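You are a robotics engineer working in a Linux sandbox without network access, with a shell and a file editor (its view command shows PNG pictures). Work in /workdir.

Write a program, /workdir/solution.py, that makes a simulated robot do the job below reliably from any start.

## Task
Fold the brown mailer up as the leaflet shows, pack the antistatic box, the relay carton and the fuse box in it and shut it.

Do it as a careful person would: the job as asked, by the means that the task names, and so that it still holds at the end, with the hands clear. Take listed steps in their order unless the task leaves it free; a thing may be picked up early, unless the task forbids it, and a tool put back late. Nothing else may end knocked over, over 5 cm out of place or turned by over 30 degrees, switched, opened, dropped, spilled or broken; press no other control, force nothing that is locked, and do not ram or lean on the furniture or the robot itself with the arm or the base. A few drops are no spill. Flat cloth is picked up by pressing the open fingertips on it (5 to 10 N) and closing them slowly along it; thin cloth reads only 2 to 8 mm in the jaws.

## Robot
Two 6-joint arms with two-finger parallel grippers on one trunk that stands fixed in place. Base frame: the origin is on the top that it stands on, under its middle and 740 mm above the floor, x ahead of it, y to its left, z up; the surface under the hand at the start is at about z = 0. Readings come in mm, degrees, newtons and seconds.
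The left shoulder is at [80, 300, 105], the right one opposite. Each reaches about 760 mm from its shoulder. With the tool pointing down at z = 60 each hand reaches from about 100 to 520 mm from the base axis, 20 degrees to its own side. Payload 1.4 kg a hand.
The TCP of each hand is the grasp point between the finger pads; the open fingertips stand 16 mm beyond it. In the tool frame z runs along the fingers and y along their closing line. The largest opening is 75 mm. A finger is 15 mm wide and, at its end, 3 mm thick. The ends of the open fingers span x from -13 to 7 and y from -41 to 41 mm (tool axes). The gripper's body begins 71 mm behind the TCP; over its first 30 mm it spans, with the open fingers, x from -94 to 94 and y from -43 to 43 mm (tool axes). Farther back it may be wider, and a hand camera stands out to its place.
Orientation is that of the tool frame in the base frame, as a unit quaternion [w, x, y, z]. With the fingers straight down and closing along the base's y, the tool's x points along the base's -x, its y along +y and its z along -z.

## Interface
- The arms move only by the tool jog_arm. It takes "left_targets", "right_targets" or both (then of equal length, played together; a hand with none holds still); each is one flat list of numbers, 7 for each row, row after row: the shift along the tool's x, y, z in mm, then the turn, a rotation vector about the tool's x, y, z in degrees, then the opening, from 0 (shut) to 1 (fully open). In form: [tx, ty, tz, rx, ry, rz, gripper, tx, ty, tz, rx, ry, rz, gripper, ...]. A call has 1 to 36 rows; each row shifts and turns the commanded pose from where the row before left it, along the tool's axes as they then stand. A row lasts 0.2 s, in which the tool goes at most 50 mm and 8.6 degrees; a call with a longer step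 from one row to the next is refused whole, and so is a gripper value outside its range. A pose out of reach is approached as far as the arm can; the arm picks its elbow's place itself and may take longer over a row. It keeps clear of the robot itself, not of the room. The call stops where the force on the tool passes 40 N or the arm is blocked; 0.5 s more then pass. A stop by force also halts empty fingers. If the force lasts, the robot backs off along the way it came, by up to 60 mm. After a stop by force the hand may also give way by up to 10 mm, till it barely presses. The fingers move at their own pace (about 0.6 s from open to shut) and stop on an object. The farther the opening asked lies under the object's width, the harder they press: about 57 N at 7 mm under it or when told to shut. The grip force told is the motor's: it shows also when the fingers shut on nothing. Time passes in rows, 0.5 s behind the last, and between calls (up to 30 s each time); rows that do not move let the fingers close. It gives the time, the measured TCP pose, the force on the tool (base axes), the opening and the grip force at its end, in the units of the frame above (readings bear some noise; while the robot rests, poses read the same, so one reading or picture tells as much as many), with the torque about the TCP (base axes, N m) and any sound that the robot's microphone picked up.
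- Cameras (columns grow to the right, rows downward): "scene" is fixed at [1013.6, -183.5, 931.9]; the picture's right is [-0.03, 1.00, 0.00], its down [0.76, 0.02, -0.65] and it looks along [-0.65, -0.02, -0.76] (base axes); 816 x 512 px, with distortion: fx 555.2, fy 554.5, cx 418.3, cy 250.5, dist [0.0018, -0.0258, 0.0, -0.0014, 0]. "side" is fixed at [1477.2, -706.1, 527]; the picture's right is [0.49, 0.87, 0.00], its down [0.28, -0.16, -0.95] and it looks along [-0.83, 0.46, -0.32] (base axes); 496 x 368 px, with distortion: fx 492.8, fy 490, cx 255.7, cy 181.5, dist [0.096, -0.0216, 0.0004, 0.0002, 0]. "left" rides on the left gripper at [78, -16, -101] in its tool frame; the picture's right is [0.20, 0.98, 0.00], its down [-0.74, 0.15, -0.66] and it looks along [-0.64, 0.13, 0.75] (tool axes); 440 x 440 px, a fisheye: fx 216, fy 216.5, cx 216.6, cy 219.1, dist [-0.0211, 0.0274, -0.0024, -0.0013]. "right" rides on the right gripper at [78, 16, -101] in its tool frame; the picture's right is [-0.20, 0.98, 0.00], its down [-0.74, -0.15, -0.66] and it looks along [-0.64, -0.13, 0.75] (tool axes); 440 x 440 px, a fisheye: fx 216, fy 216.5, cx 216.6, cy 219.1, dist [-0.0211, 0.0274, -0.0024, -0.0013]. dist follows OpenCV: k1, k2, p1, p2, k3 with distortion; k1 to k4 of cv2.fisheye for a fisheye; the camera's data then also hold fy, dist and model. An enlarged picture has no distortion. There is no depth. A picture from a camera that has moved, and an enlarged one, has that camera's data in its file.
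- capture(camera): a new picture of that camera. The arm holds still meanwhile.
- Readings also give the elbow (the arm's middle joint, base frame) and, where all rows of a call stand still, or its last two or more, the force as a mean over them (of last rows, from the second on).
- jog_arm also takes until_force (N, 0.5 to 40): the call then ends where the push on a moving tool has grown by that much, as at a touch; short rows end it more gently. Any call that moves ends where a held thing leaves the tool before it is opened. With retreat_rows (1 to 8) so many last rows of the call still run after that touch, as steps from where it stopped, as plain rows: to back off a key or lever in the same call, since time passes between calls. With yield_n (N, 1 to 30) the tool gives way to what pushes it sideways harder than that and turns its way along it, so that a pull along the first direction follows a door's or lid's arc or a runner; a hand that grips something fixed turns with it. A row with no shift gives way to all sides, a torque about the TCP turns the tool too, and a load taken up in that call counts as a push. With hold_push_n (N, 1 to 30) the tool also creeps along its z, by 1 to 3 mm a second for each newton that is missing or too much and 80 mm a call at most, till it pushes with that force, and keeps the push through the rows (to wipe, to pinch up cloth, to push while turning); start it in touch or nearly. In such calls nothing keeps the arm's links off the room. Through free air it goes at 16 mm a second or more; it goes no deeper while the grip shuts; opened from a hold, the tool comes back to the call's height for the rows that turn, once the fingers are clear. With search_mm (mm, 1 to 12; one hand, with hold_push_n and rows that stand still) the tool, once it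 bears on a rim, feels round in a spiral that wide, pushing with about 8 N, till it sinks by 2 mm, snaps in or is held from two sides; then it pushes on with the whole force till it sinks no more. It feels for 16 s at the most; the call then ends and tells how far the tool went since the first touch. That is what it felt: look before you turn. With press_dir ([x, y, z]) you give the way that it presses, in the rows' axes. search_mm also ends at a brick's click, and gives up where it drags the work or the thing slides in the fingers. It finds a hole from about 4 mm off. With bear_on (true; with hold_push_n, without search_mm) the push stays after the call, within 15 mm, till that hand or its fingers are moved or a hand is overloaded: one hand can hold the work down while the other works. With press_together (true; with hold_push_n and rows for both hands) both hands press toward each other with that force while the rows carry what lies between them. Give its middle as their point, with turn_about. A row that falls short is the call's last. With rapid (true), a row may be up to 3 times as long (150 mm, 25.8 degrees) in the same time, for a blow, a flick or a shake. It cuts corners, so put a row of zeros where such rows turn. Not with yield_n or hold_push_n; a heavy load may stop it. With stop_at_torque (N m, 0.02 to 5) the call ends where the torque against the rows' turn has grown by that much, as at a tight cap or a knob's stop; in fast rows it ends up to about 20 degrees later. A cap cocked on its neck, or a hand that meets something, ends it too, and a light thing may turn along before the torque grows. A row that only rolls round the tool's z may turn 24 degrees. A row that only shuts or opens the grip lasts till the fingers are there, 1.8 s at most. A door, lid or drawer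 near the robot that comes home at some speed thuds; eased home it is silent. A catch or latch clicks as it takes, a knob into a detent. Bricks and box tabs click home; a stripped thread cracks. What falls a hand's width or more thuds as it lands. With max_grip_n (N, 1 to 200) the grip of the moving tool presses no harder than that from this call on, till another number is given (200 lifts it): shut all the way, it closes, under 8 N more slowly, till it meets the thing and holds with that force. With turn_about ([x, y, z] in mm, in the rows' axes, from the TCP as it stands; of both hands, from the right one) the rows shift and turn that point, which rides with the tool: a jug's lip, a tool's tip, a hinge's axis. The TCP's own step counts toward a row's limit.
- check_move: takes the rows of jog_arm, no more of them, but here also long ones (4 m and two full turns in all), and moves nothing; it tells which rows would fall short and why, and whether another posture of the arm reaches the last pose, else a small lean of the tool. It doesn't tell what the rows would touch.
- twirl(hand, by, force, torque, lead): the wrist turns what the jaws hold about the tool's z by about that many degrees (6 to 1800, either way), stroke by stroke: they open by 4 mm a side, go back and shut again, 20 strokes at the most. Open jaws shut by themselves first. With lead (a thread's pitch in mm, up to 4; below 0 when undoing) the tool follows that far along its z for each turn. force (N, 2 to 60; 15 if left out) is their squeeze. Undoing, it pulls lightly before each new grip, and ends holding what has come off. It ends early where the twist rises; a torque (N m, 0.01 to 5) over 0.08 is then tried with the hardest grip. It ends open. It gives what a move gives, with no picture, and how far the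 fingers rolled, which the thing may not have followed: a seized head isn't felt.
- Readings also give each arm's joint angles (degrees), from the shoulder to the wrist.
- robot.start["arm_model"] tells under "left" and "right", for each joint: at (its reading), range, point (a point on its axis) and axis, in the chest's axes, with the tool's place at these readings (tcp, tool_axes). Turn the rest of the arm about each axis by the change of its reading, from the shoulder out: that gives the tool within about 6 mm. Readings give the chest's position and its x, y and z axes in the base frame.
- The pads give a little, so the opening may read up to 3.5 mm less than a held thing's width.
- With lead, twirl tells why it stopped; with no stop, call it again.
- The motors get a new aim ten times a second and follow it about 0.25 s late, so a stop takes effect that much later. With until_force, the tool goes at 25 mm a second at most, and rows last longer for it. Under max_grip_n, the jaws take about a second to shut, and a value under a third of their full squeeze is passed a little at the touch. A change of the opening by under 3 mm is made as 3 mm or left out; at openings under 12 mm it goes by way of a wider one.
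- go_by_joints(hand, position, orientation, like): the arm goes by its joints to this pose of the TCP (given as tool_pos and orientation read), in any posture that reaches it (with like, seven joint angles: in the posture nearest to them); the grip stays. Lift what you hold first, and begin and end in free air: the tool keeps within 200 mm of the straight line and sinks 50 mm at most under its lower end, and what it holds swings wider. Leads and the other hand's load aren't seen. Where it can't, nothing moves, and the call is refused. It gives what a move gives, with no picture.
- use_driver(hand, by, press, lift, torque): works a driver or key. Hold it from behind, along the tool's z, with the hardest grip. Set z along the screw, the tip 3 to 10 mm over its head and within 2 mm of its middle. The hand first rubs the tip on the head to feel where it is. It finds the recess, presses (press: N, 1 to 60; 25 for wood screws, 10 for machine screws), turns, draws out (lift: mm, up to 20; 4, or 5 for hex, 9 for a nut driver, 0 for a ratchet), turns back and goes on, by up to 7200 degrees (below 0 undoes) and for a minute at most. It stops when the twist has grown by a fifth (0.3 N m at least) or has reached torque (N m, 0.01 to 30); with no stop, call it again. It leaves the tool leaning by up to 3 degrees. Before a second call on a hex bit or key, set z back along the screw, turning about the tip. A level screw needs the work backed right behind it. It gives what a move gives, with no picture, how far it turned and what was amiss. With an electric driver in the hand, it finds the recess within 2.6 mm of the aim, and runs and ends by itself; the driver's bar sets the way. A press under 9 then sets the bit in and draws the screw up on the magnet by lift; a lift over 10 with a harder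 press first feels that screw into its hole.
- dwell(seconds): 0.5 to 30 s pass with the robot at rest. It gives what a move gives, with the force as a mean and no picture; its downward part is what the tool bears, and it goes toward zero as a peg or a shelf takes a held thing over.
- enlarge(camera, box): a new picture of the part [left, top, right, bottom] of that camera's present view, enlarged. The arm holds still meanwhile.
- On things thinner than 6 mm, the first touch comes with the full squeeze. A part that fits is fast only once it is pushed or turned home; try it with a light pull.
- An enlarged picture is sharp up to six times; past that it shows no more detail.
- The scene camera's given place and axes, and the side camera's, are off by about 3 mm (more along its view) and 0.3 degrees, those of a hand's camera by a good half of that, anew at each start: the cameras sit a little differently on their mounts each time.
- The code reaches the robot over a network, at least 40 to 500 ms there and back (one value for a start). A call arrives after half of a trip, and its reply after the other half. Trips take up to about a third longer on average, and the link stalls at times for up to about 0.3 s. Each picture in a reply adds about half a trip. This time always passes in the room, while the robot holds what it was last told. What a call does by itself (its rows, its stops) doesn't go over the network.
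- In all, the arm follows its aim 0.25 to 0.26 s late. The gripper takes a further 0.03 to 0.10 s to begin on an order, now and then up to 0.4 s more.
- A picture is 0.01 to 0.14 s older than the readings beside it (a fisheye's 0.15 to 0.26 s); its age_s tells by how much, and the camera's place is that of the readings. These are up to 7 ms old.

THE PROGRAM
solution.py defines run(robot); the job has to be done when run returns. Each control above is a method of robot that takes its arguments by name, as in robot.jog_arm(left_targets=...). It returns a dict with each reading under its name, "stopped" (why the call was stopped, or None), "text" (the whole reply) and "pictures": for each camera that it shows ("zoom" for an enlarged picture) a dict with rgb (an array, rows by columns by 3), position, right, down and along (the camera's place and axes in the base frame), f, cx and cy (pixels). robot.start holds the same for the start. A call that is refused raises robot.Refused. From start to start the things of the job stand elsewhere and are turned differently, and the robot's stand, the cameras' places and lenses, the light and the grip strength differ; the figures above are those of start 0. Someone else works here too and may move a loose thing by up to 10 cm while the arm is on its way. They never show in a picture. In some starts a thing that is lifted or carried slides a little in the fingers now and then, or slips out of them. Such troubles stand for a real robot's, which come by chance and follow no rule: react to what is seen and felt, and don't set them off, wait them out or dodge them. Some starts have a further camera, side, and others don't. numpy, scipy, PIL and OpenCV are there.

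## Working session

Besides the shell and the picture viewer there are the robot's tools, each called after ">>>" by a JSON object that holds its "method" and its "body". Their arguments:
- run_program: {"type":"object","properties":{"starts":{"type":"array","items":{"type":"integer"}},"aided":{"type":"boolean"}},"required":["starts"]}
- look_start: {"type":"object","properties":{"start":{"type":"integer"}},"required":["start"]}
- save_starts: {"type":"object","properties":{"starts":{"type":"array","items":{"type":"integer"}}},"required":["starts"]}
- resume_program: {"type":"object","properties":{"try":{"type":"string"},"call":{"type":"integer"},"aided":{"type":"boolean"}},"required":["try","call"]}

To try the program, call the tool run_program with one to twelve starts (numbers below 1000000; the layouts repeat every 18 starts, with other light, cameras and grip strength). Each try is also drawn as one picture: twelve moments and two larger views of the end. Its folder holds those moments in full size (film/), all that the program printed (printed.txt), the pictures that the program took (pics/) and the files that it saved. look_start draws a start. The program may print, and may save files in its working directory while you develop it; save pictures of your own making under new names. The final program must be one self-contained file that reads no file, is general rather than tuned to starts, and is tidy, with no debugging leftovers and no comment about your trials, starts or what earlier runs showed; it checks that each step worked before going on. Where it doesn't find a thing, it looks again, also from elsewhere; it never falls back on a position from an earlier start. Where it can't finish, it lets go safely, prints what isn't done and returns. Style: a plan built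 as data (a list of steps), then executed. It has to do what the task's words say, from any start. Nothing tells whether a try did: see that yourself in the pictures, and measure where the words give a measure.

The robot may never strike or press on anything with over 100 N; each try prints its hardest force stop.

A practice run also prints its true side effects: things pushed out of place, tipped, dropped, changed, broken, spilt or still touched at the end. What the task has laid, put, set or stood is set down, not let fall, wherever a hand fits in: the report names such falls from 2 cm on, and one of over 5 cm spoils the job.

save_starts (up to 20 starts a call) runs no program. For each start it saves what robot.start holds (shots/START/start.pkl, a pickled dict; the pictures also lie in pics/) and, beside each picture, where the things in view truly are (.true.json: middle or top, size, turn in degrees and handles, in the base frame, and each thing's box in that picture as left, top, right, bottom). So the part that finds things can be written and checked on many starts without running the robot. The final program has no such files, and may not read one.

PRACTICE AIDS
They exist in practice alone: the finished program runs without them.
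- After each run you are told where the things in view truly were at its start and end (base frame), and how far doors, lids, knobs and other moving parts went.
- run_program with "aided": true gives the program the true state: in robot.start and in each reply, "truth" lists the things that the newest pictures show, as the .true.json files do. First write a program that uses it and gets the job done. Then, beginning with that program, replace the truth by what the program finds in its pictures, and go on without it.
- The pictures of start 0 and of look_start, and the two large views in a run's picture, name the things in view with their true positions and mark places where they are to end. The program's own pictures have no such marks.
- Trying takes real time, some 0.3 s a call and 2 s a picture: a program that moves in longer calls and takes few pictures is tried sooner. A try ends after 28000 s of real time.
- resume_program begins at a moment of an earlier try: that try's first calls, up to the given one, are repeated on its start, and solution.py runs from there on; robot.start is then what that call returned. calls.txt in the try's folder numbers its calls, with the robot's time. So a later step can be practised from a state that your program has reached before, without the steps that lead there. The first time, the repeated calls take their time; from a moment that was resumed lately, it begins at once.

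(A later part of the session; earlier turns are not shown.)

```bash
cd /workdir && awk '/^#7 /,0' runs/073_start97/out.txt | cut -c1-230
```

```text
#7 raise the front wall c209 t=395
  NOTE c210 head pan, tilt: [8.4, 65.4]
  NOTE c211 head pan, tilt: [8.4, 65.4]
  NOTE c212 head pan, tilt: [8.4, 65.4]
  NOTE c213 head pan, tilt: [8.4, 65.4]
  NOTE c214 head pan, tilt: [8.4, 65.4]
  NOTE c215 head pan, tilt: [8.4, 65.4]
  NOTE c216 head pan, tilt: [8.4, 65.4]
  NOTE c217 head pan, tilt: [8.4, 65.4]
  NOTE c218 head pan, tilt: [8.4, 65.4]
  NOTE c219 head pan, tilt: [8.4, 65.4]
  NOTE c220 head pan, tilt: [8.4, 65.4]
   . front 19 c220 l(29,-123,24) e(1,3,3) o0.0 g46 N7/20 F=29 (0.2,1.8,-0.5)
  NOTE c221 head pan, tilt: [8.4, 65.4]
   . front 36 c221 l(33,-113,35) e(5,3,-2) o0.0 g46 N6/19 F=40 (1.0,4.9,0.5)
  NOTE c222 head pan, tilt: [8.4, 65.4]
   . front 52 c222 l(33,-105,44) e(5,-4,-0) o0.0 g46 N2/20 F=50 (1.0,4.9,0.5)
  NOTE c223 head pan, tilt: [8.4, 65.4]
   . front 65 c223 l(33,-92,55) e(5,-2,3) o0.0 g46 N8/19 F=64 (1.0,4.9,0.5)
  NOTE c224 head pan, tilt: [8.4, 65.4]
   . front 83 c224 l(32,-66,62) e(4,7,5) o0.0 g46 N6/19 F=88 (1.0,4.9,0.5)
  NOTE c225 head pan, tilt: [8.4, 65.4]
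   . front 112 c225 l(31,-29,49) e(3,17,-5) o0.0 g46 N6/19 F=126 (1.0,4.9,0.5)
  NOTE c226 head pan, tilt: [8.4, 65.4]
   . press c226 l(37,-0,19) e(9,18,-9) o0.0 g46 N16/21 F=161 FE+=-76 FE-=-76 (2.0,4.9,0.5)
  NOTE c227 head pan, tilt: [8.4, 65.4]
  NOTE c228 head pan, tilt: [8.4, 65.4]
  NOTE c229 head pan, tilt: [8.4, 65.4]
  NOTE c230 head pan, tilt: [8.4, 65.4]
 look12 0.85 t=443 M=(294,37,88) moved(0.6,3.2,1.1) err(-1.4,-1.7,0.6) F=92[91] FE+=-40[-40] FE-=-39[-40]
#8 push the mailer out c234 t=443
  NOTE c235 head pan, tilt: [8.4, 65.4]
  NOTE c236 head pan, tilt: [8.4, 65.4]
  NOTE c237 head pan, tilt: [8.4, 65.4]
   . slide [140   0   3] [-140    0    3] [18.1 -4.2  0. ] [18.1  0.1  0. ] z [np.float64(1.0), np.float64(5.0)] c237 N8/11 T=0 (1.6,-51.3,1.4)
  NOTE c238 head pan, tilt: [8.4, 65.4]
   . slide [140   0   3] [-140    0    3] [-3.  -3.3  0. ] [-2.9  1.   0. ] z [np.float64(1.0), np.float64(5.0)] c238 N8/12 T=0 (1.4,-71.3,1.4)
  NOTE c239 head pan, tilt: [8.4, 65.4]
   . slide [140   0   3] [-140    0    3] [-2.4 -1.2  0. ] [-2.9  0.9  0. ] z [np.float64(1.0), np.float64(4.0)] c239 N8/13 T=0 (1.4,-71.3,1.4)
  NOTE c240 head pan, tilt: [8.4, 65.4]
  NOTE c241 head pan, tilt: [8.4, 65.4]
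  NOTE c242 head pan, tilt: [8.4, 65.4]
 look13 0.79 t=467 M=(366,36,90) moved(0.6,-3.8,0.2) err(-0.5,-1.4,0.3)
#9 fold a back ear in c246 t=467
  NOTE c247 head pan, tilt: [8.4, 65.4]
  NOTE c248 head pan, tilt: [8.4, 65.4]
  NOTE c249 head pan, tilt: [8.4, 65.4]
  NOTE c250 head pan, tilt: [8.4, 65.4]
  NOTE c251 head pan, tilt: [8.4, 65.4]
  NOTE c252 head pan, tilt: [8.4, 65.4]
  NOTE c253 head pan, tilt: [8.4, 65.4]
   . back ear 0 c253 r(153,78,28) e(0,-8,0) o0.0 g46 N17/5 B=86 BE-=12 (0.5,1.4,-0.3)
  NOTE c254 head pan, tilt: [8.4, 65.4]
   . back ear 50 c254 r(139,38,37) e(-0,-2,1) o0.0 g46 N17/3 B=87 BE-=47 (0.5,1.4,-0.3)
  NOTE c255 head pan, tilt: [8.4, 65.4]
   . back ear 110 c255 r(93,26,41) e(-2,-0,2) o0.0 g46 N17/2 B=86 BE-=103 (0.5,1.4,-0.3)
  NOTE c256 head pan, tilt: [8.4, 65.4]
   . back ear 170 c256 r(60,58,34) e(-1,1,-1) o0.0 g46 N17/2 BE-=172 (0.5,1.4,-0.3)
  NOTE c257 head pan, tilt: [8.4, 65.4]
  NOTE c258 head pan, tilt: [8.4, 65.4]
  NOTE c259 head pan, tilt: [8.4, 65.4]
  NOTE c260 head pan, tilt: [8.4, 65.4]
  NOTE c261 head pan, tilt: [8.4, 65.4]
  NOTE c262 head pan, tilt: [8.4, 65.4]
 look14 0.82 t=503 M=(367,35,90) moved(-0.4,-0.2,-0.0) err(-0.8,-1.6,0.3) BE-=91[89]
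#10 fold a front ear in c266 t=503
  NOTE c267 head pan, tilt: [8.4, 65.4]
  NOTE c268 head pan, tilt: [8.4, 65.4]
  NOTE c269 head pan, tilt: [8.4, 65.4]
  NOTE c270 head pan, tilt: [8.4, 65.4]
  NOTE c271 head pan, tilt: [8.4, 65.4]
  NOTE c272 head pan, tilt: [8.4, 65.4]
   . front ear 0 c272 r(152,-67,34) e(1,6,-4) o0.0 g46 N18/6 FE-=11 (0.8,1.6,-0.3)
  NOTE c273 head pan, tilt: [8.4, 65.4]
   . front ear 50 c273 r(137,-33,35) e(-2,2,-2) o0.0 g46 N18/3 FE-=50 (0.8,1.6,-0.3)
  NOTE c274 head pan, tilt: [8.4, 65.4]
   . front ear 110 c274 r(92,-23,35) e(-3,-2,-0) o0.0 g46 N19/1 FE-=105 (0.8,1.6,-0.3)
  NOTE c275 head pan, tilt: [8.4, 65.4]
   . front ear 170 c275 r(65,-49,36) e(4,3,1) o0.0 g46 N18/9 F=82 FE-=153 (0.8,1.6,-0.3)
  NOTE c276 head pan, tilt: [8.4, 65.4]
  NOTE c277 head pan, tilt: [8.4, 65.4]
  NOTE c278 head pan, tilt: [8.4, 65.4]
  NOTE c279 head pan, tilt: [8.4, 65.4]
  NOTE c280 head pan, tilt: [8.4, 65.4]
  NOTE c281 head pan, tilt: [8.4, 65.4]
 look15 0.83 t=537 M=(367,36,90) moved(0.5,-0.2,0.0) err(-0.4,-1.8,0.3) FE-=79[79]
#11 pry up a side panel c285 t=537
  NOTE c286 head pan, tilt: [8.4, 65.4]
  NOTE c287 head pan, tilt: [8.4, 65.4]
  NOTE c288 head pan, tilt: [8.4, 65.4]
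  NOTE c289 head pan, tilt: [8.4, 65.4]
  NOTE c290 head pan, tilt: [8.4, 65.4]
  NOTE c291 head pan, tilt: [8.4, 65.4]
  NOTE c292 head pan, tilt: [8.4, 65.4]
   . pry down c292 r(224,-33,1) e(0,0,0) o75.1 g0 F261.4,-33.4,-0.0/186.3,-33.3,1.6 N1/22  (0.4,1.8,-0.3)
  NOTE c293 head pan, tilt: [8.4, 65.4]
   . pry shut c293 r(223,-33,1) e(-1,0,0) o62.9 g11 F254.0,-33.4,-0.0/191.1,-33.3,1.7 N1/23  (-3.6,0.8,-0.3)
  NOTE c294 head pan, tilt: [8.4, 65.4]
   . pry 40 c294 r(212,-35,26) e(-4,-2,5) o62.5 g9 F237.3,-35.4,44.1/186.2,-35.2,8.1 N2/23 I-=37 (-3.6,0.8,-0.3)
  NOTE c295 head pan, tilt: [8.4, 65.4]
  NOTE c296 head pan, tilt: [8.4, 65.4]
  NOTE c297 head pan, tilt: [8.4, 65.4]
  NOTE c298 head pan, tilt: [8.4, 65.4]
 look16 0.82 t=568 M=(367,31,89) moved(-4.6,0.4,-0.6) err(-1.0,-1.4,0.7) I-=9[10]
#12 stand a side panel up c302 t=568
  NOTE c303 head pan, tilt: [8.4, 65.4]
  NOTE c304 head pan, tilt: [8.4, 65.4]
  NOTE c305 head pan, tilt: [8.4, 65.4]
  NOTE c306 head pan, tilt: [8.4, 65.4]
  NOTE c307 head pan, tilt: [8.4, 65.4]
  NOTE c308 head pan, tilt: [8.4, 65.4]
  NOTE c309 head pan, tilt: [8.4, 65.4]
   . in c309 r(232,-9,15) e(14,-3,-6) o0.0 g44 N20/11 I-=18 (1.0,1.4,-0.7)
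  NOTE c310 head pan, tilt: [8.4, 65.4]
   . raise 18 c310 r(227,-8,39) e(4,-2,2) o0.0 g44 N19/4 O-=7 t-=5 I-=21 (1.0,1.4,-0.7)
  NOTE c311 head pan, tilt: [8.4, 65.4]
   . raise 28 c311 r(214,-9,59) e(-0,-3,2) o0.0 g45 N20/2 O-=13 t-=8 I-=26 (1.0,1.4,-0.7)
  NOTE c312 head pan, tilt: [8.4, 65.4]
   . raise 40 c312 r(197,-10,77) e(-1,-4,2) o0.0 g44 N19/3 O-=22 t-=10 I-=30 (1.0,1.4,-0.7)
  NOTE c313 head pan, tilt: [8.4, 65.4]
   . raise 55 c313 r(173,-9,96) e(0,-3,4) o0.0 g44 N19/2 O-=34 t-=13 I-=34 (1.0,1.4,-0.7)
  NOTE c314 head pan, tilt: [8.4, 65.4]
   . raise 75 c314 r(137,-10,113) e(-1,-4,6) o0.0 g44 N18/2 FE-=82 O-=55 t-=12 I-=33 (1.0,1.4,-0.7)
  NOTE c315 head pan, tilt: [8.4, 65.4]
   . raise 95 c315 r(97,-10,119) e(-2,-4,7) o0.0 g44 N20/3 FE-=87 O-=76 t-=11 I-=31 (1.0,1.4,-0.7)
  NOTE c316 head pan, tilt: [8.4, 65.4]
  NOTE c317 head pan, tilt: [8.4, 65.4]
  NOTE c318 head pan, tilt: [8.4, 65.4]
  NOTE c319 head pan, tilt: [8.4, 65.4]
 look17 0.79 t=603 M=(367,32,90) moved(0.8,-0.5,0.1) err(-0.2,-1.9,0.8) O-=35[34] I-=16[15]
#13 roll a side wall over and lock it c323 t=603
  NOTE c324 head pan, tilt: [8.4, 65.4]
  NOTE c325 head pan, tilt: [8.4, 65.4]
  NOTE c326 head pan, tilt: [8.4, 65.4]
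  NOTE c327 head pan, tilt: [8.4, 65.4]
  NOTE c328 head pan, tilt: [8.4, 65.4]
  NOTE c329 head pan, tilt: [8.4, 65.4]
   . wall pinch c329 l(66,-71,44) e(1,0,1) o2.6 g60 N3/1  (-0.8,1.9,0.2)
  NOTE c330 head pan, tilt: [8.4, 65.4]
   . wall held c330 l(68,-65,42) e(3,2,-2) o2.6 g60 N15/2 F=88 (-0.8,1.9,0.2)
  NOTE c331 head pan, tilt: [8.4, 65.4]
  NOTE c332 head pan, tilt: [8.4, 65.4]
   . again c332 r(100,-8,89) e(-1,-2,19) o31.8 g2 F106.9,-8.4,74.9/93.4,-8.4,103.7 N15/6 F=88 FE-=90 O-=90 t-=-12 I-=-25 (-0.8,1.9,0.2)
  NOTE c333 head pan, tilt: [8.4, 65.4]
   . reseat c333 r(100,-7,83) e(-1,-1,12) o31.8 g1 F107.3,-7.5,69.0/93.1,-7.5,97.4 N15/4 F=88 FE-=90 O-=89 t-=-14 I-=-24 (-0.8,1.9,0.2)
  NOTE c334 head pan, tilt: [8.4, 65.4]
   . reseat c334 r(101,-7,83) e(-1,-1,16) o31.8 g1 F107.8,-6.6,68.4/94.0,-6.7,97.1 N15/5 F=88 FE-=90 O-=88 t-=-13 I-=-26 (-0.8,1.9,0.2)
  NOTE c335 head pan, tilt: [8.4, 65.4]
   . over 81 c335 r(96,-7,80) e(-3,-1,12) o31.8 g1 F106.9,-7.2,68.2/85.8,-6.9,92.1 N16/7 F=88 FE-=90 O-=90 t-=-7 I-=-18 (-0.8,1.9,0.2)
  NOTE c336 head pan, tilt: [8.4, 65.4]
   . over 76 c336 r(97,-7,65) e(2,-1,1) o31.8 g1 F109.0,-6.7,55.5/84.2,-7.1,75.4 N13/9 F=88 FE-=93 O-=90 t-=-6 I-=-17 (-0.8,1.9,0.2)
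  NOTE c337 head pan, tilt: [8.4, 65.4]
   . over 69 c337 r(102,-9,63) e(6,-3,4) o31.8 g0 F115.4,-9.0,54.3/88.7,-8.9,71.5 N14/10 F=88 FE-=90 O-=90 t-=-5 I-=-15 (-0.8,1.9,0.2)
  NOTE c338 head pan, tilt: [8.4, 65.4]
   . over 58 c338 r(110,-9,61) e(7,-3,10) o31.8 g1 F124.1,-9.2,53.6/95.4,-9.0,67.5 N14/14 F=88 FE-=90 O-=90 t-=-4 I-=-15 (-0.8,1.9,0.2)
  NOTE c339 head pan, tilt: [8.4, 65.4]
   . over 45 c339 r(95,-11,63) e(-10,-5,22) o31.4 g0 F110.2,-11.7,58.2/80.2,-11.2,67.6 N14/15 F=88 FE-=90 O-=90 I-=2 (-0.8,1.9,0.2)
  NOTE c340 head pan, tilt: [8.4, 65.4]
  NOTE c341 head pan, tilt: [8.4, 65.4]
   . over 76 c341 r(113,-8,64) e(5,-2,-0) o31.4 g0 F125.4,-7.6,54.6/100.9,-7.7,74.2 N14/11 F=88 FE-=88 O-=72 I-=-1 (-0.8,1.9,0.2)
  NOTE c342 head pan, tilt: [8.4, 65.4]
   . over 69 c342 r(121,-9,61) e(10,-3,1) o31.4 g0 F134.2,-8.5,52.4/107.6,-8.5,69.0 N15/10 F=88 FE-=88 O-=72 I-=-0 (-0.8,1.9,0.2)
  NOTE c343 head pan, tilt: [8.4, 65.4]
   . over 58 c343 r(137,-9,43) e(25,-3,-7) o31.8 g1 F151.7,-8.8,37.5/122.0,-9.0,49.0 N15/10 F=88 FE-=85 O-=44 t-=15 I-=37 (-0.8,1.9,0.2)
  NOTE c344 head pan, tilt: [8.4, 65.4]
   . over 45 c344 r(142,-9,37) e(29,-3,-3) o32.2 g3 F158.0,-9.3,35.1/126.1,-9.3,39.5 N14/9 F=88 FE-=85 O-=42 t-=15 I-=53 (-0.8,1.9,0.2)
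  NOTE c345 head pan, tilt: [8.4, 65.4]
   . in c345 r(136,-10,43) e(27,-4,23) o32.6 g5 F152.2,-9.8,46.1/120.1,-9.8,40.2 N13/15 F=88 FE-=86 O-=53 t-=13 I-=63 (0.2,1.9,0.2)
  NOTE c346 head pan, tilt: [8.4, 65.4]
  NOTE c347 head pan, tilt: [8.4, 65.4]
   . shut c347 r(117,-10,65) e(11,-4,39) o3.0 g60 N14/17 F=88 FE-=89 O-=80 t-=12 I-=1 (0.2,1.9,0.2)
  NOTE c348 head pan, tilt: [8.4, 65.4]
  NOTE c349 head pan, tilt: [8.4, 65.4] / stopped in row 16 (right hand): the force on the tool passed its limit at 40 N (the readings are from after the stop); the commanded pose is
  NOTE c350 head pan, tilt: [8.4, 65.4]
   . down c350 r(169,-7,6) e(63,-1,-6) o3.0 g13 N17/18 F=88 O-=-0 t-=95 I-=11 (2.2,2.9,-0.8)
  NOTE c351 head pan, tilt: [8.4, 65.4]
  NOTE c352 head pan, tilt: [8.4, 65.4]
  NOTE c353 head pan, tilt: [8.4, 65.4]
  NOTE c354 head pan, tilt: [8.4, 65.4]
  NOTE c355 head pan, tilt: [8.4, 65.4]
  NOTE c356 head pan, tilt: [8.4, 65.4]
  NOTE c357 head pan, tilt: [8.4, 65.4]
  NOTE c358 head pan, tilt: [8.4, 65.4]
  NOTE c359 head pan, tilt: [8.4, 65.4]
   . top c359 r(173,-5,66) e(4,1,-5) o1.9 g60 N18/20 F=89 O-=-0 t-=54 I-=39 (2.2,2.9,-0.8)
  NOTE c360 head pan, tilt: [8.4, 65.4]
   . top c360 r(175,-5,60) e(6,1,-11) o1.9 g60 N18/24 F=89 O-=-0 I-=93 (2.2,2.9,-0.8)
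  NOTE c361 head pan, tilt: [8.4, 65.4]
  NOTE c362 head pan, tilt: [8.4, 65.4]
  NOTE c363 head pan, tilt: [8.4, 65.4]
  NOTE c364 head pan, tilt: [8.4, 65.4]
  NOTE c365 head pan, tilt: [8.4, 65.4]
  NOTE c366 head pan, tilt: [8.4, 65.4]
 look18 0.79 t=688 M=(366,35,89) moved(2.7,0.7,-0.4) err(0.5,-2.2,0.3) F=89[88] B=83[83] O-=22[22] I-=33[36]
  NOTE c371 head pan, tilt: [8.4, 65.4]
  NOTE c372 head pan, tilt: [8.4, 65.4]
  NOTE c373 head pan, tilt: [8.4, 65.4]
  NOTE c374 head pan, tilt: [8.4, 65.4]
  NOTE c375 head pan, tilt: [8.4, 65.4]
  NOTE c376 head pan, tilt: [8.4, 65.4]
  NOTE c377 head pan, tilt: [8.4, 65.4]
  NOTE c378 head pan, tilt: [8.4, 65.4]
  NOTE c379 head pan, tilt: [8.4, 65.4]
   . wall pinch c379 l(65,-69,45) e(0,-1,1) o2.6 g60 N1/0  (-0.5,1.2,-0.3)
  NOTE c380 head pan, tilt: [8.4, 65.4]
   . wall held c380 l(66,-66,41) e(1,1,-2) o2.6 g60 N15/1  (-0.5,1.2,-0.3)
  NOTE c381 head pan, tilt: [8.4, 65.4]
  NOTE c382 head pan, tilt: [8.4, 65.4]
   . again c382 r(93,-7,89) e(-8,-1,18) o31.4 g0 F99.6,-6.5,74.7/87.4,-6.8,103.6 N14/5 FE-=91 O-=90 t-=46 I-=47 (0.5,1.3,-0.3)
  NOTE c383 head pan, tilt: [8.4, 65.4]
   . reseat c383 r(97,-6,75) e(-4,0,4) o31.8 g1 F103.9,-5.4,60.3/89.9,-6.3,88.9 N15/4 FE-=90 O-=90 t-=32 I-=46 (0.5,1.3,-0.3)
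  NOTE c384 head pan, tilt: [8.4, 65.4]
   . reseat c384 r(97,-6,70) e(-5,0,3) o31.8 g1 F103.8,-5.0,55.5/89.9,-6.0,84.1 N15/5 FE-=90 O-=90 t-=32 I-=46 (0.5,1.3,-0.3)
  NOTE c385 head pan, tilt: [8.4, 65.4]
   . over 81 c385 r(94,-5,66) e(-3,1,-2) o31.8 g0 F104.6,-4.9,54.1/83.0,-5.8,77.4 N14/7 FE-=90 O-=90 t-=38 I-=47 (0.5,1.3,-0.3)
  NOTE c386 head pan, tilt: [8.4, 65.4]
   . over 76 c386 r(93,-6,52) e(1,-0,-12) o31.8 g1 F105.1,-5.6,42.5/80.0,-6.5,62.0 N15/5 FE-=90 O-=90 t-=58 I-=69 (0.5,1.3,-0.3)
  NOTE c387 head pan, tilt: [8.4, 65.4]
   . over 69 c387 r(93,-6,46) e(1,0,-13) o31.8 g1 F106.5,-5.5,37.6/79.5,-6.1,54.4 N16/4 FE-=90 O-=90 t-=64 I-=73 (0.5,1.3,-0.3)
  NOTE c388 head pan, tilt: [8.4, 65.4]
   . over 58 c388 r(93,-4,32) e(-1,2,-18) o31.8 g2 F107.1,-4.2,24.9/78.3,-4.6,38.3 N15/4 FE-=90 O-=90 t-=70 I-=80 (0.5,1.3,-0.3)
  NOTE c389 head pan, tilt: [8.4, 65.4]
   . over 45 c389 r(91,-5,29) e(2,1,-12) o31.8 g1 F106.6,-4.5,25.7/75.5,-5.1,32.5 N14/6 FE-=90 O-=90 t-=72 I-=81 (0.5,1.3,-0.3)
  NOTE c390 head pan, tilt: [8.4, 65.4]
   . in c390 r(91,-6,23) e(-10,0,3) o32.2 g2 F107.2,-5.8,23.7/75.0,-6.0,21.4 N14/10 FE-=90 O-=90 t-=75 I-=83 (0.5,1.3,-0.3)
  NOTE c391 head pan, tilt: [8.4, 65.4]
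  NOTE c392 head pan, tilt: [8.4, 65.4]
   . shut c392 r(98,-5,23) e(-7,1,-3) o8.5 g59 N16/8 FE-=90 O-=90 t-=66 I-=114 (5.5,0.4,-0.3)
  NOTE c393 head pan, tilt: [8.4, 65.4]
  NOTE c394 head pan, tilt: [8.4, 65.4]
   . down c394 r(100,-5,20) e(-6,1,8) o9.2 g16 N15/21 FE-=90 O-=90 t-=73 I-=107 (5.5,1.4,-0.3)
  NOTE c395 head pan, tilt: [8.4, 65.4]
  NOTE c396 head pan, tilt: [8.4, 65.4]
  NOTE c397 head pan, tilt: [8.4, 65.4]
  NOTE c398 head pan, tilt: [8.4, 65.4]
  NOTE c399 head pan, tilt: [8.4, 65.4]
  NOTE c400 head pan, tilt: [8.4, 65.4]
  NOTE c401 head pan, tilt: [8.4, 65.4]
  NOTE c402 head pan, tilt: [8.4, 65.4]
  NOTE c403 head pan, tilt: [8.4, 65.4]
   . top c403 r(91,-5,75) e(-8,1,4) o0.0 g46 N15/21 FE-=87 O-=46 t-=40 I-=81 BE-=96 (5.5,0.4,-0.3)
  NOTE c404 head pan, tilt: [8.4, 65.4]
   . top c404 r(91,-3,70) e(-8,3,-1) o0.0 g45 N14/28 FE-=89 O-=46 t-=37 I-=84 BE-=97 (5.5,0.4,-0.3)
  NOTE c405 head pan, tilt: [8.4, 65.4]
  NOTE c406 head pan, tilt: [8.4, 65.4]
  NOTE c407 head pan, tilt: [8.4, 65.4]
  NOTE c408 head pan, tilt: [8.4, 65.4]
  NOTE c409 head pan, tilt: [8.4, 65.4]
  NOTE c410 head pan, tilt: [8.4, 65.4]
 look19 0.86 t=770 M=(368,39,89) moved(4.7,-1.2,-0.2) err(-0.8,-1.6,0.2) F=91[89] B=85[85] O-=50[50] t-=41[33] I-=59[67]
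  NOTE c415 head pan, tilt: [8.4, 65.4]
  NOTE c416 head pan, tilt: [8.4, 65.4]
  NOTE c417 head pan, tilt: [8.4, 65.4]
  NOTE c418 head pan, tilt: [8.4, 65.4]
  NOTE c419 head pan, tilt: [8.4, 65.4]
  NOTE c420 head pan, tilt: [8.4, 65.4]
  NOTE c421 head pan, tilt: [8.4, 65.4]
  NOTE c422 head pan, tilt: [8.4, 65.4]
  NOTE c423 head pan, tilt: [8.4, 65.4]
   . wall pinch c423 l(65,-66,43) e(-0,0,-1) o2.6 g60 N1/2 FE-=86 t-=33 I-=67 (0.9,1.6,-0.2)
  NOTE c424 head pan, tilt: [8.4, 65.4]
   . wall held c424 l(67,-65,39) e(2,2,-5) o2.6 g60 N15/0 FE-=86 t-=33 I-=67 (0.9,1.6,-0.2)
  NOTE c425 head pan, tilt: [8.4, 65.4]
  NOTE c426 head pan, tilt: [8.4, 65.4]
   . again c426 r(96,-6,74) e(-5,0,3) o31.8 g0 F103.3,-5.1,59.2/89.4,-6.0,87.8 N15/4 FE-=90 O-=90 t-=33 I-=67 BE-=90 (0.9,1.6,-0.2)
  NOTE c427 head pan, tilt: [8.4, 65.4]
   . reseat c427 r(96,-5,73) e(-5,1,2) o31.8 g0 F103.2,-4.5,58.3/89.4,-5.5,86.9 N14/4 FE-=90 O-=90 t-=33 I-=67 (0.9,1.6,-0.2)
  NOTE c428 head pan, tilt: [8.4, 65.4]
   . reseat c428 r(96,-5,69) e(-6,1,2) o31.8 g0 F103.2,-4.3,54.7/89.5,-5.2,83.4 N15/3 FE-=90 O-=90 t-=33 I-=66 (0.9,1.6,-0.2)
  NOTE c429 head pan, tilt: [8.4, 65.4]
   . over 81 c429 r(93,-5,61) e(-4,1,-8) o31.8 g0 F104.1,-4.5,49.0/82.4,-5.2,72.2 N15/5 FE-=90 O-=90 t-=33 I-=66 (0.9,1.6,-0.2)
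  NOTE c430 head pan, tilt: [8.4, 65.4]
   . over 76 c430 r(92,-5,49) e(1,1,-15) o31.8 g1 F104.8,-4.5,39.6/79.7,-5.2,59.1 N15/2 FE-=90 O-=90 t-=51 I-=79 (0.9,1.6,-0.2)
  NOTE c431 head pan, tilt: [8.4, 65.4]
   . over 69 c431 r(94,-5,41) e(2,1,-18) o31.8 g0 F107.8,-4.4,33.1/80.7,-5.1,49.7 N14/5 FE-=89 O-=87 t-=55 I-=87 (0.9,1.6,-0.2)
  NOTE c432 head pan, tilt: [8.4, 65.4]
   . over 58 c432 r(97,-4,30) e(2,2,-20) o31.8 g1 F111.0,-4.1,23.7/82.2,-4.5,37.1 N15/2 FE-=89 O-=88 t-=59 I-=96 (0.9,1.6,-0.2)
  NOTE c433 head pan, tilt: [8.4, 65.4]
   . over 45 c433 r(91,-4,27) e(-0,2,-13) o31.8 g1 F106.8,-4.2,23.8/75.8,-4.7,30.9 N14/4 FE-=89 O-=88 t-=58 I-=94 (0.9,1.6,-0.2)
  NOTE c434 head pan, tilt: [8.4, 65.4]
   . in c434 r(90,-6,19) e(-12,0,-1) o32.2 g2 F106.2,-5.5,20.2/74.1,-5.9,18.0 N14/9 FE-=90 O-=90 t-=62 I-=97 (0.9,1.6,-0.2)
  NOTE c435 head pan, tilt: [8.4, 65.4]
  NOTE c436 head pan, tilt: [8.4, 65.4]
   . shut c436 r(98,-5,20) e(-8,1,-6) o8.1 g60 N14/6 FE-=90 O-=90 t-=59 I-=120 (5.8,1.8,-0.2)
  NOTE c437 head pan, tilt: [8.4, 65.4]
  NOTE c438 head pan, tilt: [8.4, 65.4]
   . down c438 r(98,-5,17) e(-7,1,5) o8.9 g16 N15/20 FE-=90 O-=90 t-=64 I-=116 (5.8,1.8,-0.2)
  NOTE c439 head pan, tilt: [8.4, 65.4]
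  NOTE c440 head pan, tilt: [8.4, 65.4]
  NOTE c441 head pan, tilt: [8.4, 65.4]
  NOTE c442 head pan, tilt: [8.4, 65.4]
  NOTE c443 head pan, tilt: [8.4, 65.4]
  NOTE c444 head pan, tilt: [8.4, 65.4]
  NOTE c445 head pan, tilt: [8.4, 65.4]
  NOTE c446 head pan, tilt: [8.4, 65.4]
  NOTE c447 head pan, tilt: [8.4, 65.4]
   . top c447 r(83,-5,71) e(-15,1,0) o0.0 g46 N14/18 FE-=87 O-=59 I-=79 BE-=111 (5.9,0.8,-0.2)
  NOTE c448 head pan, tilt: [8.4, 65.4]
   . top c448 r(83,-3,69) e(-15,3,-2) o0.0 g46 N15/26 FE-=87 O-=60 t-=34 I-=84 BE-=112 (5.9,0.8,-0.2)
  NOTE c449 head pan, tilt: [8.4, 65.4]
  NOTE c450 head pan, tilt: [8.4, 65.4]
  NOTE c451 head pan, tilt: [8.4, 65.4]
  NOTE c452 head pan, tilt: [8.4, 65.4]
  NOTE c453 head pan, tilt: [8.4, 65.4]
  NOTE c454 head pan, tilt: [8.4, 65.4]
 look20 0.85 t=851 M=(368,45,89) moved(5.7,-0.3,-0.1) err(-0.2,-1.1,0.1) F=90[89] B=85[85] O-=51[51] t-=41[33] I-=63[71] FE-=80[86]
  NOTE c459 head pan, tilt: [8.4, 65.4]
  NOTE c460 head pan, tilt: [8.4, 65.4]
  NOTE c461 head pan, tilt: [8.4, 65.4]
  NOTE c462 head pan, tilt: [8.4, 65.4]
  NOTE c463 head pan, tilt: [8.4, 65.4]
  NOTE c464 head pan, tilt: [8.4, 65.4]
  NOTE c465 head pan, tilt: [8.4, 65.4]
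  NOTE c466 head pan, tilt: [8.4, 65.4]
  NOTE c467 head pan, tilt: [8.4, 65.4]
   . wall pinch c467 l(65,-66,42) e(0,1,-1) o2.6 g60 N1/2 FE-=86 t-=33 I-=71 (-0.8,1.1,-0.1)
  NOTE c468 head pan, tilt: [8.4, 65.4]
   . wall held c468 l(67,-65,39) e(2,2,-5) o2.6 g60 N14/1 FE-=86 t-=33 I-=71 (-0.8,1.1,-0.1)
  NOTE c469 head pan, tilt: [8.4, 65.4]
  NOTE c470 head pan, tilt: [8.4, 65.4]
   . again c470 r(97,-5,73) e(-4,1,3) o31.8 g1 F104.3,-4.2,59.0/90.5,-5.3,87.6 N14/6 FE-=91 O-=90 t-=33 I-=71 BE-=90 (0.2,1.1,-0.1)
  NOTE c471 head pan, tilt: [8.4, 65.4]
   . reseat c471 r(98,-5,73) e(-4,1,2) o31.8 g0 F104.4,-4.5,58.6/90.6,-5.5,87.2 N14/3 FE-=90 O-=90 t-=33 I-=71 BE-=90 (0.2,1.1,-0.1)
  NOTE c472 head pan, tilt: [8.4, 65.4]
   . reseat c472 r(97,-6,69) e(-5,-0,3) o31.8 g1 F104.0,-5.6,55.1/90.3,-6.6,83.8 N15/4 FE-=90 O-=90 t-=33 I-=71 BE-=90 (0.2,1.1,-0.1)
  NOTE c473 head pan, tilt: [8.4, 65.4]
   . over 81 c473 r(94,-6,63) e(-2,0,-5) o31.4 g0 F105.3,-5.1,51.9/83.7,-6.0,74.7 N14/6 FE-=90 O-=90 t-=33 I-=71 BE-=90 (0.2,1.1,-0.1)
  NOTE c474 head pan, tilt: [8.4, 65.4]
   . over 76 c474 r(93,-5,50) e(1,1,-15) o31.8 g1 F105.4,-4.5,40.5/80.3,-5.5,59.9 N15/2 FE-=90 O-=90 t-=48 I-=82 BE-=90 (0.2,1.1,-0.1)
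  NOTE c475 head pan, tilt: [8.4, 65.4]
   . over 69 c475 r(95,-4,42) e(3,2,-17) o31.8 g0 F108.9,-3.6,33.7/81.9,-4.1,50.5 N15/1 FE-=89 O-=87 t-=52 I-=90 BE-=89 (0.2,1.1,-0.1)
  NOTE c476 head pan, tilt: [8.4, 65.4]
   . over 58 c476 r(98,-3,31) e(1,3,-19) o31.8 g0 F111.9,-3.1,24.4/83.1,-3.6,37.7 N15/5 FE-=89 O-=88 t-=56 I-=98 BE-=89 (0.2,1.1,-0.1)
  NOTE c477 head pan, tilt: [8.4, 65.4]
   . over 45 c477 r(92,-4,28) e(-0,2,-12) o31.8 g0 F107.8,-3.8,25.0/76.7,-4.3,31.9 N14/5 FE-=89 O-=88 t-=56 I-=97 BE-=89 (0.2,1.1,-0.1)
  NOTE c478 head pan, tilt: [8.4, 65.4]
   . in c478 r(91,-6,20) e(-11,0,-0) o31.8 g2 F107.1,-5.3,20.7/75.4,-5.8,18.6 N13/4 FE-=90 O-=90 t-=59 I-=100 BE-=90 (0.2,1.1,-0.1)
  NOTE c479 head pan, tilt: [8.4, 65.4]
  NOTE c480 head pan, tilt: [8.4, 65.4]
   . shut c480 r(98,-6,20) e(-7,0,-6) o8.1 g58 N15/6 FE-=90 O-=90 t-=59 I-=121 BE-=90 (6.2,0.3,-0.1)
  NOTE c481 head pan, tilt: [8.4, 65.4]
  NOTE c482 head pan, tilt: [8.4, 65.4]
   . down c482 r(99,-5,18) e(-6,1,6) o8.9 g16 N16/20 FE-=90 O-=90 t-=62 I-=118 BE-=90 (6.2,0.3,-0.1)
  NOTE c483 head pan, tilt: [8.4, 65.4]
  NOTE c484 head pan, tilt: [8.4, 65.4]
  NOTE c485 head pan, tilt: [8.4, 65.4]
  NOTE c486 head pan, tilt: [8.4, 65.4]
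  NOTE c487 head pan, tilt: [8.4, 65.4]
  NOTE c488 head pan, tilt: [8.4, 65.4]
  NOTE c489 head pan, tilt: [8.4, 65.4]
  NOTE c490 head pan, tilt: [8.4, 65.4]
  NOTE c491 head pan, tilt: [8.4, 65.4]
   . top c491 r(79,-8,71) e(-19,-2,0) o0.0 g46 N14/18 FE-=87 O-=60 t-=36 I-=82 BE-=113 (5.2,0.3,-0.1)
  NOTE c492 head pan, tilt: [8.4, 65.4]
   . top c492 r(80,-7,69) e(-19,-1,-2) o0.0 g46 N15/25 FE-=89 O-=61 t-=31 I-=87 BE-=114 (5.2,0.3,-0.1)
  NOTE c493 head pan, tilt: [8.4, 65.4]
  NOTE c494 head pan, tilt: [8.4, 65.4]
  NOTE c495 head pan, tilt: [8.4, 65.4]
  NOTE c496 head pan, tilt: [8.4, 65.4]
  NOTE c497 head pan, tilt: [8.4, 65.4]
  NOTE c498 head pan, tilt: [8.4, 65.4]
 look21 0.86 t=933 M=(370,50,89) moved(5.5,-1.5,0.1) err(0.2,-1.7,0.2) F=90[88] B=86[85] O-=51[51] t-=41[33] I-=63[72]
FAILED roll a side wall over and lock it
```

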